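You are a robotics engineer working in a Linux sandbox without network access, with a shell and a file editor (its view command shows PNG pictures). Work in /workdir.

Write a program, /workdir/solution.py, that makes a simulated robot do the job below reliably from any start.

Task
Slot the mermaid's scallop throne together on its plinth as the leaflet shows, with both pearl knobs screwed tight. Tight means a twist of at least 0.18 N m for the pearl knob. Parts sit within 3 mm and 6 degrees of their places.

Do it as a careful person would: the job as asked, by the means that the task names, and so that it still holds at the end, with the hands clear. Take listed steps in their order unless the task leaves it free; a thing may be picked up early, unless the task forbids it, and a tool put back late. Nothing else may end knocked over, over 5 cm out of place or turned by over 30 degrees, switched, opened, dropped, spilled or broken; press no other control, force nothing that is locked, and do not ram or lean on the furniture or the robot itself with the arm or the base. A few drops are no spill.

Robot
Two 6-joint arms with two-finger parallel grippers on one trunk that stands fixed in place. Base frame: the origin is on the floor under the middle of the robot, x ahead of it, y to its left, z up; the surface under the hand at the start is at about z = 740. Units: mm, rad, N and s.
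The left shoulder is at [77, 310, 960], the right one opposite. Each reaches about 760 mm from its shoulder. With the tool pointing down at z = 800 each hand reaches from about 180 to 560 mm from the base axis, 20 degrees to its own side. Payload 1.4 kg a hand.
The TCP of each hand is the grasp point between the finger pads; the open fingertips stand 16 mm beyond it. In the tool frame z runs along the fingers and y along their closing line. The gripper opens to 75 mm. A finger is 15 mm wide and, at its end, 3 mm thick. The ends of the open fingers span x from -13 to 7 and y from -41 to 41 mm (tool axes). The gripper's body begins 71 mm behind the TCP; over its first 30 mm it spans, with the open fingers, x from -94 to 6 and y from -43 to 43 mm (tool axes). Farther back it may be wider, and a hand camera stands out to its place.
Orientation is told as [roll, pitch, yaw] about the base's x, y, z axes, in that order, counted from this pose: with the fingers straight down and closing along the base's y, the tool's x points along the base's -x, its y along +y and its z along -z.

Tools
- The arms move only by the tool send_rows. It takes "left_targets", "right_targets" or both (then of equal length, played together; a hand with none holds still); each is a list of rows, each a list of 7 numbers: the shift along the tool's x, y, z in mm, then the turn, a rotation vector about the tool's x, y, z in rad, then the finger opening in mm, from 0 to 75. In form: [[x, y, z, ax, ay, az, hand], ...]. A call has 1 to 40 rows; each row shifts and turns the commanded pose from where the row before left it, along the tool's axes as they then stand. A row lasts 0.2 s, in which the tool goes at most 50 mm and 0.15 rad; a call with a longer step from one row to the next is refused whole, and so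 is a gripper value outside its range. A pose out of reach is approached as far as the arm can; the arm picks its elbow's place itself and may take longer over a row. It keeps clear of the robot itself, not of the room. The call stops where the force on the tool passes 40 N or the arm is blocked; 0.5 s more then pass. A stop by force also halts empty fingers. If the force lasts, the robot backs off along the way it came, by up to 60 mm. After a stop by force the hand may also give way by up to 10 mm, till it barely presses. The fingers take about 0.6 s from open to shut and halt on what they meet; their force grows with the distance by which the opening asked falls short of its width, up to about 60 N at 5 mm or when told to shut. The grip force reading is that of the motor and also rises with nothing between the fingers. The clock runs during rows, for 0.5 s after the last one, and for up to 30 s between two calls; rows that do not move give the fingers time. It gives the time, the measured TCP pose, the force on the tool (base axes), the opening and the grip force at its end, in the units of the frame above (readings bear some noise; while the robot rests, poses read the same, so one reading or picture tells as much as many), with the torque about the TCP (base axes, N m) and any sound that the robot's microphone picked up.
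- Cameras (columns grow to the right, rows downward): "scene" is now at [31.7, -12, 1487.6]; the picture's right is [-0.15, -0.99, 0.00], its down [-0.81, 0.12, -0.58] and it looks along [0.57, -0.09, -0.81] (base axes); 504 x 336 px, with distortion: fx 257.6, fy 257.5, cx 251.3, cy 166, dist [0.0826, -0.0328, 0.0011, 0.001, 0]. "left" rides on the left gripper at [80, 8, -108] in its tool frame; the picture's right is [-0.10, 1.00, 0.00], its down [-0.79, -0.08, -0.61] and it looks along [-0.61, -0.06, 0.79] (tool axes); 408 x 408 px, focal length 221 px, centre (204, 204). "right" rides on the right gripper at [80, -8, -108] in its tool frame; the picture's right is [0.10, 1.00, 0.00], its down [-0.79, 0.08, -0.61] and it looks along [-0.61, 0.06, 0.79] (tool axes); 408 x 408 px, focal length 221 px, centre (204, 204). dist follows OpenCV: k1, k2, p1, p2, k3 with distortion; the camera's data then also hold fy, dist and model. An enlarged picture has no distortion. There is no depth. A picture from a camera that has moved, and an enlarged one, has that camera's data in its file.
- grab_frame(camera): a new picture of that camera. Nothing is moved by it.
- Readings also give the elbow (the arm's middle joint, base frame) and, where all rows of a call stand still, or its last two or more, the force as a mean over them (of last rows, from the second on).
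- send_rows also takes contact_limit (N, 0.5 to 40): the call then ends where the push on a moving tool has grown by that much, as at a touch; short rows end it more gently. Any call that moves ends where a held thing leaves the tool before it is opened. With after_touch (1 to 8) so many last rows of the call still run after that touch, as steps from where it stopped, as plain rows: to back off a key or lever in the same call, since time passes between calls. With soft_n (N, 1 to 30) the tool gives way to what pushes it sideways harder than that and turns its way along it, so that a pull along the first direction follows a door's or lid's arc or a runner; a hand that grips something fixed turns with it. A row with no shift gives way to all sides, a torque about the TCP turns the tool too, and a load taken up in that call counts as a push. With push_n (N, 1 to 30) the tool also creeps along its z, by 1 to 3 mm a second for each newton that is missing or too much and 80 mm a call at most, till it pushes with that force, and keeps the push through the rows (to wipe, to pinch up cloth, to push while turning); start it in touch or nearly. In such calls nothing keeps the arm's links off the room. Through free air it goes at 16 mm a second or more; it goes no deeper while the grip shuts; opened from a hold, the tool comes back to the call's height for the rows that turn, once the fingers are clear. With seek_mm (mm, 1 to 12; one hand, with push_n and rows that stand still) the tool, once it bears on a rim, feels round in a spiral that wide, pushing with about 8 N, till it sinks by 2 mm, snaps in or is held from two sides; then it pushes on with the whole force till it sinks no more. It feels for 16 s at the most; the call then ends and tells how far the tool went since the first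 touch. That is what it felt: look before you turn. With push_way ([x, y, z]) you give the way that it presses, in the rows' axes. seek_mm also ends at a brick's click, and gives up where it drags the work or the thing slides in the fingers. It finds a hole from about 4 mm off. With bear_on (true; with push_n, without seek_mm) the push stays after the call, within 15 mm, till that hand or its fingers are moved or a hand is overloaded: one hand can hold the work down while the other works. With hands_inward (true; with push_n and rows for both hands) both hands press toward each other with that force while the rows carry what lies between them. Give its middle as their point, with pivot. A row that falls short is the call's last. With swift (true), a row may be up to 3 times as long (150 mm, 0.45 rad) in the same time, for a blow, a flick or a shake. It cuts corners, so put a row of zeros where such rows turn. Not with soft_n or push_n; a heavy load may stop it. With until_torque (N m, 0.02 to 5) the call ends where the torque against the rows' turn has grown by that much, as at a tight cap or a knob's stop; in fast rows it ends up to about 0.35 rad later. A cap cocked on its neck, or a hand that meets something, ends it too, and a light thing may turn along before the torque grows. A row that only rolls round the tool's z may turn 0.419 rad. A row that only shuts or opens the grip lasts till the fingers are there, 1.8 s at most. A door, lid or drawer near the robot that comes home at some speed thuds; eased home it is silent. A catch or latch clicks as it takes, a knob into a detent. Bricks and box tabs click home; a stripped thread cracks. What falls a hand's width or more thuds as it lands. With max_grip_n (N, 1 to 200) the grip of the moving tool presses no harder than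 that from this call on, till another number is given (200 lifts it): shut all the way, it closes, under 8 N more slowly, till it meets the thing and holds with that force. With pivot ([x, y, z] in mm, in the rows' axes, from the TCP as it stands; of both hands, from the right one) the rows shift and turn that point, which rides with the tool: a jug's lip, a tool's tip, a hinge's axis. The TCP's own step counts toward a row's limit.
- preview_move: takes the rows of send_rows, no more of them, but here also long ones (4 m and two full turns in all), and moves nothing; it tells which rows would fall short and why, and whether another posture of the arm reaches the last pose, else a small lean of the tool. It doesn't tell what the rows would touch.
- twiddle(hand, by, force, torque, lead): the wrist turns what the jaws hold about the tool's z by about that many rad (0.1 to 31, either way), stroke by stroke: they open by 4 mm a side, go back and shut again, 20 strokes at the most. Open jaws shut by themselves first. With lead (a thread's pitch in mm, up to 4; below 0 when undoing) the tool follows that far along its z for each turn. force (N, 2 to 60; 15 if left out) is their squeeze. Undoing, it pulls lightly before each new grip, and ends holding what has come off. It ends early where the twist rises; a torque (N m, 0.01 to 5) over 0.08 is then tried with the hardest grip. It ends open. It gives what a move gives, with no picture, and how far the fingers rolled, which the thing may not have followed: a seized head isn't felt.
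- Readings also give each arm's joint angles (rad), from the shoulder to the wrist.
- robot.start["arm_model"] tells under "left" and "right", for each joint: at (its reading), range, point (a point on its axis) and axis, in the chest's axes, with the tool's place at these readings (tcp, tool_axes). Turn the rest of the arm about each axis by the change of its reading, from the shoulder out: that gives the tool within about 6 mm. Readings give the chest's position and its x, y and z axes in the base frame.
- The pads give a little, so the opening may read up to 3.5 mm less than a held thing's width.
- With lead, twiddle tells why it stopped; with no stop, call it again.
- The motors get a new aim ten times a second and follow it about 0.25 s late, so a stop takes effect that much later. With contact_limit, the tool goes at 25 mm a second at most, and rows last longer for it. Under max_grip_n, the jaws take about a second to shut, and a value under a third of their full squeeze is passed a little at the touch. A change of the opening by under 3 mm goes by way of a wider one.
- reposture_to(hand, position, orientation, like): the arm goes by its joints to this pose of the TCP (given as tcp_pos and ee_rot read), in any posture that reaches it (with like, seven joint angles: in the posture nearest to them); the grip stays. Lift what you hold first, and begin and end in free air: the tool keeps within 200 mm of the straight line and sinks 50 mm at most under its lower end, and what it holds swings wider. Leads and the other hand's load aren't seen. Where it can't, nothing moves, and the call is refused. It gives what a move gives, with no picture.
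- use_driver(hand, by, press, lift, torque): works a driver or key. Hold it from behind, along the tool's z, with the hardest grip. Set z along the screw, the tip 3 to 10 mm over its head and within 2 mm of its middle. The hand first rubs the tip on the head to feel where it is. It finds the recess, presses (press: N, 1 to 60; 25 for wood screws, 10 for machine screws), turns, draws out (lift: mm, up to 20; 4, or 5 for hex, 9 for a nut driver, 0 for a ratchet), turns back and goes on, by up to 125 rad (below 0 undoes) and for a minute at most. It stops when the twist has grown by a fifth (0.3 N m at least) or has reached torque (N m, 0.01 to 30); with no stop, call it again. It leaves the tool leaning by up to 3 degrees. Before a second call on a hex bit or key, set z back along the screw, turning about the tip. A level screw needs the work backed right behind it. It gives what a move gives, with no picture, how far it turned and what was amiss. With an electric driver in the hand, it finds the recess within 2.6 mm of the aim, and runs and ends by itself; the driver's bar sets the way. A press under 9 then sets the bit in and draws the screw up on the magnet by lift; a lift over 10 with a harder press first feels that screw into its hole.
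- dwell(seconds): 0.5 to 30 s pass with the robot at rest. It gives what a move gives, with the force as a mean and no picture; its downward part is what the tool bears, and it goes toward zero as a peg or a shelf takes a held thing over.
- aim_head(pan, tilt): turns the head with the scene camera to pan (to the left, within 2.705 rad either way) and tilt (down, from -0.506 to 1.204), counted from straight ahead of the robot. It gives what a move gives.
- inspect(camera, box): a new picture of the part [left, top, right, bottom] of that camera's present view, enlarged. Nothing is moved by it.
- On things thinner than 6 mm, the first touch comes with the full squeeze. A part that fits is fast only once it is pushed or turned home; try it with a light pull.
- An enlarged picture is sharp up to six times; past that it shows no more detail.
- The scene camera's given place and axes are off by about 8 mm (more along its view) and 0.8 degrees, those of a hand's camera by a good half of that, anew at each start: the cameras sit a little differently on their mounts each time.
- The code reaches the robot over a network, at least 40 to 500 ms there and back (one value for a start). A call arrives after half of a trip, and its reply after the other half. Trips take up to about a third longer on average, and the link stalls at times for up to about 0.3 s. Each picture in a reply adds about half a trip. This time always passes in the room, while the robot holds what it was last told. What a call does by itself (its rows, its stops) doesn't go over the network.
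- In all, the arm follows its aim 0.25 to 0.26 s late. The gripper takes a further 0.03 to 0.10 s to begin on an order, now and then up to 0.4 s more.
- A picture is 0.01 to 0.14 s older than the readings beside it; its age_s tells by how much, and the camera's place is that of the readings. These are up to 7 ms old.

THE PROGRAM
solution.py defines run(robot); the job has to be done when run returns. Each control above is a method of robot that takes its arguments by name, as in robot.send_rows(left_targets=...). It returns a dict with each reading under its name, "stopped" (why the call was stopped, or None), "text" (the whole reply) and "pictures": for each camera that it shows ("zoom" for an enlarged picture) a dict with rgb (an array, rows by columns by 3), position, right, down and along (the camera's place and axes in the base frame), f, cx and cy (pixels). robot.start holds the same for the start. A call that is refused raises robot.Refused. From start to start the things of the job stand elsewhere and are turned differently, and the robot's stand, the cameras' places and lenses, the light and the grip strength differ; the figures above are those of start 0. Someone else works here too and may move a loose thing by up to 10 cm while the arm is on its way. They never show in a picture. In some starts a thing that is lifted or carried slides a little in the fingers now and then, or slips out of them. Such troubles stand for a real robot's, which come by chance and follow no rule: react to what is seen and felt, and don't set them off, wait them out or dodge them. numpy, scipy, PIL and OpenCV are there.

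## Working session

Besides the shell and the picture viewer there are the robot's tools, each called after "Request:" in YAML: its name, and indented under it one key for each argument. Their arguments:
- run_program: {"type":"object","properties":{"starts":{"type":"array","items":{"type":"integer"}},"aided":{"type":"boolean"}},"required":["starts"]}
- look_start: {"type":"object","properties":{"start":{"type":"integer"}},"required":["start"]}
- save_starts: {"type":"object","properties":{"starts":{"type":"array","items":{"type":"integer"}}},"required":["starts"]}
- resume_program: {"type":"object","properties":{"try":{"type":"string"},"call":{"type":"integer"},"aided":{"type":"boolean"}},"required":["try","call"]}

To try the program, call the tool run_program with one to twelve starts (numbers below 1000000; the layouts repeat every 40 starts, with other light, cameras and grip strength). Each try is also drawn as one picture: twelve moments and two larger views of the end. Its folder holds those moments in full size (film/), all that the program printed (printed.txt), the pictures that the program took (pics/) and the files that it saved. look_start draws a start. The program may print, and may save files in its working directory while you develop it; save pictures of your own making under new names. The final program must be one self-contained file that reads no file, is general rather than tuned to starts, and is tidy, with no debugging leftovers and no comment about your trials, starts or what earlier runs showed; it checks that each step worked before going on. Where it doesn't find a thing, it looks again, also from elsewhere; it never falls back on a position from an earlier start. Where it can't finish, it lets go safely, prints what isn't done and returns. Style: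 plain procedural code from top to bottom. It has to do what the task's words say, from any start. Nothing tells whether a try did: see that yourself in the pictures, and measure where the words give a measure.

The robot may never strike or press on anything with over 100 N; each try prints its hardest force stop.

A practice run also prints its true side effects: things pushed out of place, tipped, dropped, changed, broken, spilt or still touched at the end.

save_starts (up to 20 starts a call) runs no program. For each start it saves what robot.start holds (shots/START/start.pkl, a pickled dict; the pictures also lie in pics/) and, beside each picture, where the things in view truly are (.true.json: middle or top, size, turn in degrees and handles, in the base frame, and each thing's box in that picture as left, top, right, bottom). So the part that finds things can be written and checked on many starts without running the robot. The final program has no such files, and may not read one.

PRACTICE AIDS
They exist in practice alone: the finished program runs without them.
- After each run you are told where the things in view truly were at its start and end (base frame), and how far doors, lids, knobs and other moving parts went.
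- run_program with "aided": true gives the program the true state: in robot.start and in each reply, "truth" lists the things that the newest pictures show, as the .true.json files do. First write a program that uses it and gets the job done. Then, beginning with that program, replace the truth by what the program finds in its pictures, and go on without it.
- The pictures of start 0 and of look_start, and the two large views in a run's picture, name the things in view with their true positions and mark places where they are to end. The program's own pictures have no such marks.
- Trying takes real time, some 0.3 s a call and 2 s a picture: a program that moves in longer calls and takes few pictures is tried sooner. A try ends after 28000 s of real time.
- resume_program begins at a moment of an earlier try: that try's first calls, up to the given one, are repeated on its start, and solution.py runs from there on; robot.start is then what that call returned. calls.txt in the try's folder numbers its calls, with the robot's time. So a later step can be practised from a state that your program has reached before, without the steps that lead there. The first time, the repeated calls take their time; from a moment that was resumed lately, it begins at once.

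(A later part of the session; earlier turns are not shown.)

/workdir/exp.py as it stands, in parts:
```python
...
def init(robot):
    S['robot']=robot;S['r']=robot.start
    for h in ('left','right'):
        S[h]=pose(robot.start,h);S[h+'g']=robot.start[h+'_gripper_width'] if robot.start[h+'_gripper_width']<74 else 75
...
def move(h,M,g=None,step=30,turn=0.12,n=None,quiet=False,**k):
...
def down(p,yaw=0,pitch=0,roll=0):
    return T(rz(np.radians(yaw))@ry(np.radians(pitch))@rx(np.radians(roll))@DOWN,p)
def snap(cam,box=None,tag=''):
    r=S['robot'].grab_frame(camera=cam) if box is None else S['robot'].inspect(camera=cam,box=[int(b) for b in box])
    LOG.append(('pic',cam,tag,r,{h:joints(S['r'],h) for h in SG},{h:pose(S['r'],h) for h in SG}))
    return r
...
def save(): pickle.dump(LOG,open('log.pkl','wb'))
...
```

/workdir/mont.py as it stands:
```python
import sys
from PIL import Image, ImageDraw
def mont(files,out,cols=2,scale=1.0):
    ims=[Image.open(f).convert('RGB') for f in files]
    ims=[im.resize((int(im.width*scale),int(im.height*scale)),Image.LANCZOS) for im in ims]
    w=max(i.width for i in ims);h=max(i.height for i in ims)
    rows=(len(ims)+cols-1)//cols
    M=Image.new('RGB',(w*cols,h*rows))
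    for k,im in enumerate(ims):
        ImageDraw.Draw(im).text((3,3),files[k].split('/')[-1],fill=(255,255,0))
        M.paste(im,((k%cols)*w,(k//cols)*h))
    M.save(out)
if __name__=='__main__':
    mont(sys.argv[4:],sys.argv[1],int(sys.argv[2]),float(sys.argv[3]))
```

Request:
run_program:
  starts: [0]
  aided: true

```text
start 0: the program ran to its end; ended at 50 s after 63 calls; force stops 0; side effects: none; picture: runs/004_start0/film.png
truly, at the start (base frame, mm): throne plinth middle [508.0, -123.0, 789.0], turned -102.0 degrees; teal side panel middle [441.0, -441.0, 783.0], turned -110.0 degrees; blue cross rail middle [362.0, -412.0, 763.0], turned -110.0 degrees; teal side panel middle [480.0, -456.0, 783.0], turned -110.0 degrees; blue cross rail middle [401.0, -427.0, 763.0], turned -110.0 degrees; throne seat middle [426.0, -270.0, 751.0], turned -26.0 degrees; pink shell rib middle [580.0, 255.0, 808.0], turned -99.0 degrees; yellow shell rib middle [603.0, 131.0, 803.0], turned -99.0 degrees; yellow shell rib middle [479.0, 151.0, 803.0], turned -99.0 degrees; orange shell rib middle [535.0, 240.0, 792.0], turned -99.0 degrees; orange shell rib middle [618.0, 227.0, 792.0], turned -99.0 degrees; purple shell rib middle [562.0, 138.0, 780.0], turned -99.0 degrees; purple shell rib middle [494.0, 250.0, 780.0], turned -99.0 degrees; red velvet cushion middle [592.0, 18.0, 749.0], turned -7.0 degrees; pearl knob middle [422.0, 21.0, 752.0], turned 107.0 degrees; pearl knob middle [319.0, -160.0, 752.0], turned 179.0 degrees
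truly, at the end (base frame, mm): throne plinth middle [508.0, -123.0, 789.0], turned -102.0 degrees; teal side panel middle [441.0, -441.0, 783.0], turned -110.0 degrees; blue cross rail middle [362.0, -412.0, 763.0], turned -110.0 degrees; teal side panel middle [480.0, -456.0, 783.0], turned -110.0 degrees; blue cross rail middle [401.0, -427.0, 763.0], turned -110.0 degrees; throne seat middle [426.0, -270.0, 751.0], turned -26.0 degrees; pink shell rib middle [580.0, 255.0, 808.0], turned -99.0 degrees; yellow shell rib middle [603.0, 131.0, 803.0], turned -99.0 degrees; yellow shell rib middle [479.0, 151.0, 803.0], turned -99.0 degrees; orange shell rib middle [535.0, 240.0, 792.0], turned -99.0 degrees; orange shell rib middle [618.0, 227.0, 792.0], turned -99.0 degrees; purple shell rib middle [562.0, 138.0, 780.0], turned -99.0 degrees; purple shell rib middle [494.0, 250.0, 780.0], turned -99.0 degrees; red velvet cushion middle [592.0, 18.0, 749.0], turned -7.0 degrees; pearl knob middle [422.0, 21.0, 752.0], turned 107.0 degrees; pearl knob middle [319.0, -160.0, 752.0], turned 179.0 degrees
. ] err [ 0.7   1.2   1.2   0.05 -0.3   0.2 ] F [-1.5, -0.6, -0.9] 75.0 None []
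24.0 right [ 427. -111.  920.] err [ 1.3   1.2   1.2   0.05 -0.3   0.2 ] F [-2.0, -0.1, -0.1] 75.0 None []
24.8 right [ 426. -111.  920.] err [ 0.7   0.6  -0.1  -0.02 -0.11  0.2 ] F [3.8, 0.6, 0.4] 75.0 None []
25.6 right [ 425. -111.  920.] err [ 0.4   0.3  -1.3  -0.13  0.2   0.2 ] F [0.5, 1.0, 0.3] 75.0 None []
26.4 right [ 423. -111.  920.] err [-0.3  -0.6  -2.6  -0.31  0.48  0.2 ] F [5.2, 2.7, -0.2] 75.0 None []
27.2 right [ 421. -111.  920.] err [-0.6  -0.2  -2.8  -0.29  0.59  0.43] F [-0.4, 0.2, 0.4] 75.0 None []
28.0 right [ 419. -111.  920.] err [ 0.3  -1.3  -3.2  -0.4   0.61  0.31] F [1.0, 0.6, 0.2] 75.0 None []
28.8 right [ 419. -111.  921.] err [-0.1  -1.3  -3.8  -0.4   0.61  0.43] F [0.3, -0.8, 0.1] 75.0 None []
29.6 right [ 419. -111.  922.] err [-0.4  -1.2  -4.1  -0.4   0.61  0.43] F [0.0, -0.6, 0.2] 75.0 None []
30.4 right [ 419. -111.  924.] err [ 0.2  -0.4  -4.4  -0.31  0.47  0.31] F [-0.8, -0.4, -1.2] 75.0 None []
31.1 right [ 419. -111.  926.] err [ 0.3  -0.1  -4.6  -0.22  0.34  0.31] F [1.1, 0.2, -0.3] 75.0 None []
31.9 right [ 419. -111.  925.] err [ 0.7  -0.5  -3.8  -0.22  0.34  0.31] F [1.1, -0.1, -0.2] 75.0 None []
32.8 right [ 419. -111.  924.] err [ 0.8  -0.3  -2.9  -0.22  0.34  0.31] F [2.1, 0.9, -0.3] 75.0 None []
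33.5 right [ 419. -111.  922.] err [ 0.6  -0.5  -1.3  -0.22  0.34  0.2 ] F [5.5, 2.1, 1.1] 75.0 None []
34.4 right [ 419. -111.  920.] err [-0.3  -0.4  -2.   -0.31  0.47  0.31] F [3.4, 0.8, 0.8] 75.0 None []
35.2 right [ 419. -111.  918.] err [ 0.5   0.4  -0.8  -0.28  0.35  0.26] F [-0.5, -0.1, -0.1] 75.0 None []
dict_keys(['stopped', 'text', 'taken', 'truth', 'pictures'])
dict_keys(['stopped', 'text', '2.04 times; it has an f, cx and cy of its own', 'truth', 'pictures']) 2.04 times; it has an f, cx and cy of its own
36.6 right [ 490. -120.  880.] err [-1.9   1.4   1.7  -0.14 -0.09  0.2 ] F [-3.2, -2.1, -0.5] 75.0 None []
38.1 right [ 490. -120.  880.] err [-2.    0.9  -2.2  -0.14  0.15  0.08] F [0.6, -0.1, -1.1] 0.4 None []
40.2 right [ 426. -270.  860.] err [ 0.9   0.4  -2.9  -0.13  0.38 -0.01] F [2.4, 1.1, -0.5] 74.9 None []
43.6 right [ 426. -270.  860.] err [-0.4  -0.7  -1.8  -0.08  0.44 -0.3 ] F [0.3, -0.4, -0.3] 74.9 None []
45.8 right [ 400. -430.  880.] err [-0.3  -1.   -3.3  -0.04  0.56  0.01] F [-2.5, 1.6, -0.8] 74.9 None []
49.5 right [ 400. -430.  880.] err [ 1.2   1.6   0.1  -0.04 -0.11  0.52] F [-3.6, 1.3, -0.3] 74.9 None []
```

```bash
cd /workdir; head -32 runs/004_start0/printed.txt | cut -c1-200; P=runs/004_start0/pics; ls $P/*.png; python3 mont.py v/a.png 4 1.2 $(ls $P/0[1-9]*.png)
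```

```text
<class 'list'> [{'name': 'throne plinth', 'centre': [508.0, -123.0, 789.0], 'size': [190.0, 150.0, 97.0], 'yaw': -102.0, 'tilt': 0, 'foot_top_z': [740.0, 837.0]}, {'name': 'teal side panel', 'centre':
1.6 right [ 420. -110.  920.] err [-1.3  -0.7   1.6  -0.33  0.36  0.43] F [-4.9, -1.6, -2.1] 75.0 None []
2.4 right [ 420. -110.  920.] err [-0.9  -0.2   1.8  -0.25  0.23  0.37] F [-1.3, -0.2, -0.3] 75.0 None []
3.2 right [ 420. -110.  920.] err [-0.9  -0.2   1.8  -0.25  0.23  0.37] F [-1.4, 0.1, -0.8] 75.0 None []
4.0 right [ 420. -110.  920.] err [-0.9  -0.2   1.8  -0.25  0.23  0.37] F [-1.4, -0.2, -0.4] 75.0 None []
4.8 right [ 420.  -109.5  920. ] err [-0.8  -0.5   1.7  -0.25  0.23  0.37] F [-1.7, -0.4, -0.3] 75.0 None []
5.6 right [ 420. -109.  920.] err [-0.7  -1.    1.7  -0.25  0.23  0.37] F [-1.1, -0.1, 0.2] 75.0 None []
6.4 right [ 420.  -108.5  920. ] err [-0.8  -1.2   1.6  -0.25  0.23  0.37] F [0.0, 0.0, -1.1] 75.0 None []
7.2 right [ 420. -108.  920.] err [-0.4  -1.1   1.   -0.25  0.23  0.37] F [-2.1, -0.9, -0.8] 75.0 None []
8.0 right [ 420. -107.  920.] err [-0.3  -2.    0.9  -0.24  0.23  0.2 ] F [-0.6, -0.2, 1.2] 75.0 None []
8.8 right [ 420. -106.  920.] err [ 1.1  -0.6   1.3  -0.11  0.02  0.25] F [-3.0, -1.0, -0.7] 75.0 None []
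9.6 right [ 420. -104.  920.] err [ 0.4  -1.3   0.1  -0.11  0.02  0.25] F [-0.8, -0.3, -0.2] 75.0 None []
10.4 right [ 420. -102.  920.] err [ 1.4  -1.3   1.6   0.08 -0.19  0.31] F [-1.2, -0.9, -1.0] 75.0 None []
11.2 right [ 420.  -102.5  920. ] err [ 1.4  -0.8   1.6   0.08 -0.19  0.37] F [-0.7, -1.0, -1.1] 75.0 None []
12.0 right [ 420. -103.  920.] err [ 1.5  -0.3   1.6   0.05 -0.3   0.37] F [-0.1, -0.9, -0.6] 75.0 None []
12.8 right [ 420. -104.  920.] err [ 1.5   0.5   1.6   0.05 -0.3   0.31] F [-0.5, 0.2, 0.1] 75.0 None []
13.6 right [ 420. -105.  920.] err [ 1.1   0.7   1.1  -0.04 -0.17  0.31] F [0.7, 0.8, -0.1] 75.0 None []
14.4 right [ 420. -107.  920.] err [-0.5   0.6  -2.1  -0.28  0.35  0.2 ] F [1.3, 0.9, -0.3] 75.0 None []
15.2 right [ 420. -109.  920.] err [-0.7   0.7  -2.6  -0.31  0.48  0.2 ] F [4.3, 2.9, 0.6] 75.0 None []
16.0 right [ 420. -111.  920.] err [-1.2   0.4  -3.2  -0.41  0.55  0.2 ] F [1.2, 0.6, 0.9] 75.0 None []
16.8 right [ 420.5 -111.   920. ] err [-1.6   0.5  -3.2  -0.41  0.55  0.2 ] F [-0.5, 0.1, 0.3] 75.0 None []
17.6 right [ 421. -111.  920.] err [-2.1   0.5  -3.2  -0.41  0.55  0.2 ] F [0.4, 0.0, 0.0] 75.0 None []
18.4 right [ 421.5 -111.   920. ] err [-0.8   0.3  -1.5  -0.13  0.2   0.2 ] F [-0.5, -0.4, -0.8] 75.0 None []
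19.2 right [ 422. -111.  920.] err [-1.    0.1  -1.2  -0.14  0.15  0.2 ] F [2.9, 2.5, 1.4] 75.0 None []
20.0 right [ 423. -111.  920.] err [-0.7   0.8  -0.3  -0.11  0.02  0.2 ] F [-1.1, -0.8, -1.0] 75.0 None []
20.8 right [ 424. -111.  920.] err [-0.2   0.5  -0.1  -0.04 -0.17  0.2 ] F [-1.3, -0.1, -0.5] 75.0 None []
21.6 right [ 426. -111.  920.] err [-0.2   0.6   0.5  -0.04 -0.17  0.2 ] F [-5.8, -1.5, -1.2] 75.0 None []
22.4 right [ 428. -111.  920.] err [ 0.2   1.1   1.2   0.05 -0.3   0.2 ] F [-1.1, -0.7, 0.1] 75.0 None []
23.2 right [ 427.5 -111.   920. ] err [ 0.7   1.2   1.2   0.05 -0.3   0.2 ] F [-1.5, -0.6, -0.9] 75.0 None []
24.0 right [ 427. -111.  920.] err [ 1.3   1.2   1.2   0.05 -0.3   0.2 ] F [-2.0, -0.1, -0.1] 75.0 None []
24.8 right [ 426. -111.  920.] err [ 0.7   0.6  -0.1  -0.02 -0.11  0.2 ] F [3.8, 0.6, 0.4] 75.0 None []
25.6 right [ 425. -111.  920.] err [ 0.4   0.3  -1.3  -0.13  0.2   0.2 ] F [0.5, 1.0, 0.3] 75.0 None []
runs/004_start0/pics/000_left.png
runs/004_start0/pics/000_right.png
runs/004_start0/pics/000_scene.png
runs/004_start0/pics/050_right.png
runs/004_start0/pics/051_zoom.png
runs/004_start0/pics/053_right.png
runs/004_start0/pics/054_zoom.png
runs/004_start0/pics/056_right.png
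runs/004_start0/pics/057_zoom.png
runs/004_start0/pics/060_right.png
runs/004_start0/pics/061_zoom.png
runs/004_start0/pics/063_right.png
runs/004_start0/pics/064_zoom.png
runs/004_start0/pics/067_right.png
runs/004_start0/pics/068_zoom.png
runs/004_start0/pics/070_right.png
runs/004_start0/pics/071_zoom.png
```

View /workdir/v/a.png

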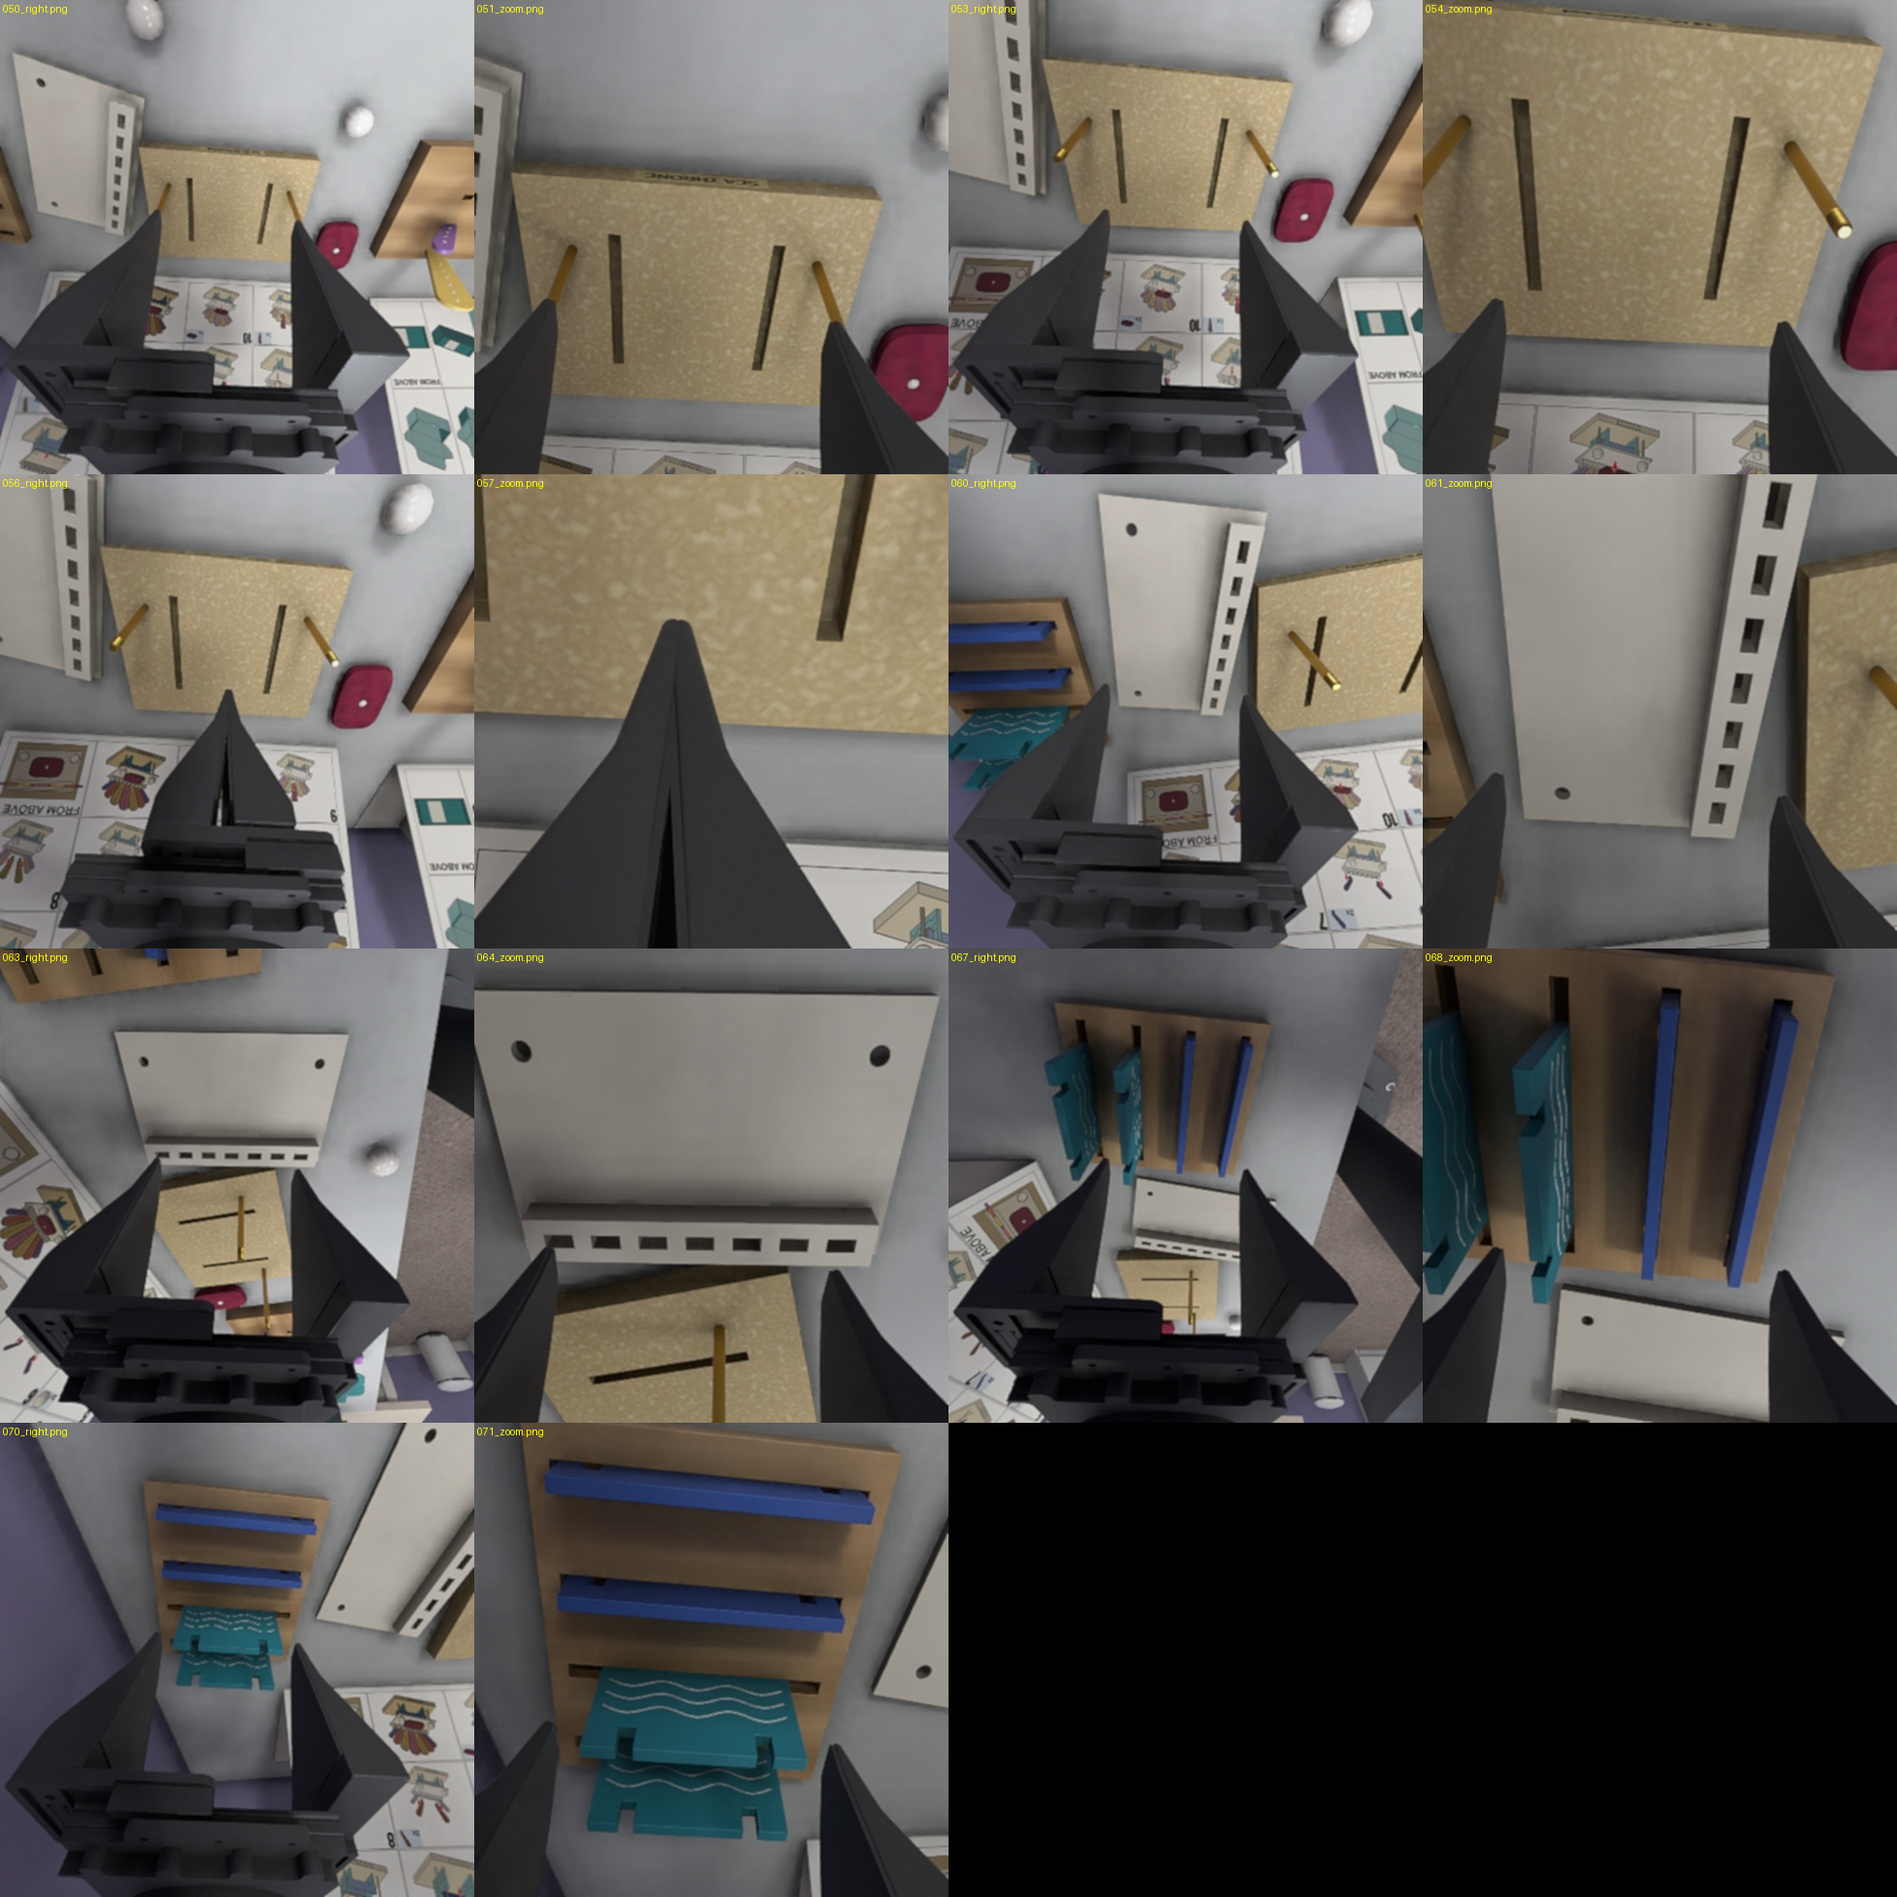

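```bash
cd /workdir; cat > solution.py <<'EOF'
import sys;sys.path.append('/workdir')
from exp import *
def run(robot):
    init(robot)
    h='right'
    def tiles(h,n=2,box=(54,4,354,304),tag=''):
        w=(box[2]-box[0])/n
        for i in range(n):
            for j in range(n):
                snap(h,[box[0]+j*w,box[1]+i*w,box[0]+(j+1)*w,box[1]+(i+1)*w],tag)
    # leaflet
    move(h,down((520,-250,900),-9,-15));snap(h,tag='leaf')
    tiles(h,2,(84,84,324,324),'leaf')
    # plinth
    move(h,down((500,-121,880),-12));snap(h,tag='pl');tiles(h,2,(74,24,334,284),'pl')
    move(h,down((500,-121,860),-12));snap(h,tag='pl2');tiles(h,2,(74,4,334,264),'pl2')
    move(h,down((500,-140,880),78));snap(h,tag='pl3');snap(h,(84,44,324,284),'pl3')
    move(h,down((430,-255,860),64))
    move(h,down((430,-255,810),64));snap(h,tag='seat');tiles(h,2,(54,4,354,304),'seat')
    move(h,down((450,-260,830),-26));snap(h,tag='seat2');snap(h,(84,4,324,244),'seat2')
    move(h,down((400,-400,880),-20))
    move(h,down((400,-427,850),-20));snap(h,tag='rack');tiles(h,2,(104,84,304,284),'rack')
    move(h,down((320,-440,950),-20))
    h='left'
    move(h,down((380,220,950),-9));snap(h,tag='ribs');snap(h,(84,104,324,344),'ribs')
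    move(h,down((470,200,930),-9,-10));snap(h,tag='ribs2');tiles(h,2,(64,64,344,344),'ribs2')
    save()
EOF
```

```text
(no output)
```

Request:
run_program:
  starts: [0]
  aided: true

```text
start 0: the program ran to its end; ended at 27 s after 48 calls; force stops 0; side effects: none; picture: runs/005_start0/film.png
truly, at the start (base frame, mm): throne plinth middle [508.0, -123.0, 789.0], turned -102.0 degrees; teal side panel middle [441.0, -441.0, 783.0], turned -110.0 degrees; blue cross rail middle [362.0, -412.0, 763.0], turned -110.0 degrees; teal side panel middle [480.0, -456.0, 783.0], turned -110.0 degrees; blue cross rail middle [401.0, -427.0, 763.0], turned -110.0 degrees; throne seat middle [426.0, -270.0, 751.0], turned -26.0 degrees; pink shell rib middle [580.0, 255.0, 808.0], turned -99.0 degrees; yellow shell rib middle [603.0, 131.0, 803.0], turned -99.0 degrees; yellow shell rib middle [479.0, 151.0, 803.0], turned -99.0 degrees; orange shell rib middle [535.0, 240.0, 792.0], turned -99.0 degrees; orange shell rib middle [618.0, 227.0, 792.0], turned -99.0 degrees; purple shell rib middle [562.0, 138.0, 780.0], turned -99.0 degrees; purple shell rib middle [494.0, 250.0, 780.0], turned -99.0 degrees; red velvet cushion middle [592.0, 18.0, 749.0], turned -7.0 degrees; pearl knob middle [422.0, 21.0, 752.0], turned 107.0 degrees; pearl knob middle [319.0, -160.0, 752.0], turned 179.0 degrees
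truly, at the end (base frame, mm): throne plinth middle [508.0, -123.0, 789.0], turned -102.0 degrees; teal side panel middle [441.0, -441.0, 783.0], turned -110.0 degrees; blue cross rail middle [362.0, -412.0, 763.0], turned -110.0 degrees; teal side panel middle [480.0, -456.0, 783.0], turned -110.0 degrees; blue cross rail middle [401.0, -427.0, 763.0], turned -110.0 degrees; throne seat middle [426.0, -270.0, 751.0], turned -26.0 degrees; pink shell rib middle [580.0, 255.0, 808.0], turned -99.0 degrees; yellow shell rib middle [603.0, 131.0, 803.0], turned -99.0 degrees; yellow shell rib middle [479.0, 151.0, 803.0], turned -99.0 degrees; orange shell rib middle [535.0, 240.0, 792.0], turned -99.0 degrees; orange shell rib middle [618.0, 227.0, 792.0], turned -99.0 degrees; purple shell rib middle [562.0, 138.0, 780.0], turned -99.0 degrees; purple shell rib middle [494.0, 250.0, 780.0], turned -99.0 degrees; red velvet cushion middle [592.0, 18.0, 749.0], turned -7.0 degrees; pearl knob middle [422.0, 21.0, 752.0], turned 107.0 degrees; pearl knob middle [319.0, -160.0, 752.0], turned 179.0 degrees
2.4 right [ 520. -250.  900.] err [-1.8   0.9   1.3  -0.08  0.23 -0.14] F [-6.0, 0.0, -1.7] 75.0 None []
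4.7 right [ 500. -121.  880.] err [-4.7  -6.4  -3.8  -0.89  0.48  0.37] F [-4.1, -2.2, -0.9] 75.0 None ['right hand out of reach, approached as far as the arm can: row 5 (row 5: joint 4 at its end (1 is at the shoulder); short by 5.0 mm and 0.017 rad)']
6.1 right [ 500. -121.  860.] err [-2.4  -4.7  -3.7  -0.55 -0.12  0.2 ] F [-7.5, -2.4, -0.9] 75.0 None []
10.2 right [ 500. -140.  880.] err [-1.8  -6.   -5.3  -0.23 -0.24 -0.08] F [3.8, 2.0, 0.5] 75.0 None []
12.1 right [ 430. -255.  860.] err [-2.   -4.8  -1.8  -0.23 -0.46 -0.12] F [4.8, 1.2, -1.0] 75.0 None []
13.0 right [ 430. -255.  810.] err [ 1.2  -3.4   1.4  -0.09 -0.85 -0.  ] F [-0.3, -0.2, 0.8] 75.0 None []
17.1 right [ 450. -260.  830.] err [ 0.3  -3.5  -3.   -0.25 -0.52  0.39] F [-1.0, -0.5, 0.1] 75.0 None []
19.2 right [ 400. -400.  880.] err [-2.2  -4.5  -7.2  -0.19 -0.18 -0.28] F [-0.1, 0.7, -0.6] 75.0 None []
20.2 right [ 400. -427.  850.] err [-0.1  -4.7  -0.1  -0.42 -0.82 -0.23] F [-2.6, 1.7, 0.1] 75.0 None []
22.4 right [ 320. -440.  950.] err [-0.5  -6.2  -4.2  -0.51 -0.55 -0.34] F [1.9, -1.4, 0.8] 75.0 None []
24.9 left [380. 220. 950.] err [ 0.2  -1.9   0.2   0.09 -0.19  0.  ] F [-3.4, 0.7, -1.5] 75.0 None []
26.5 left [470. 200. 930.] err [-1.3  -1.6   0.1  -0.19  0.24  0.08] F [-2.8, 1.1, -1.0] 75.0 None []
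```

```bash
cd /workdir; P=runs/005_start0/pics; ls $P/*.png | xargs -n1 basename | tr '\n' ' '; F=($(ls $P/*zoom.png)); python3 mont.py v/a.png 2 1.5 ${F[@]:0:4}; python3 mont.py v/b.png 4 1.0 ${F[@]:8:4} ${F[@]:13:4}; python3 mont.py v/c.png 4 1.0 ${F[@]:18:4} ${F[@]:23:4}
```

```text
000_left.png 000_right.png 000_scene.png 002_right.png 003_zoom.png 004_zoom.png 005_zoom.png 006_zoom.png 008_right.png 009_zoom.png 010_zoom.png 011_zoom.png 013_zoom.png 015_right.png 016_zoom.png 017_zoom.png 018_zoom.png 019_zoom.png 021_right.png 023_zoom.png 026_right.png 027_zoom.png 028_zoom.png 029_zoom.png 030_zoom.png 033_right.png 034_zoom.png 037_right.png 038_zoom.png 039_zoom.png 040_zoom.png 041_zoom.png 045_left.png 046_zoom.png 048_left.png 049_zoom.png 050_zoom.png 051_zoom.png 052_zoom.png 
```

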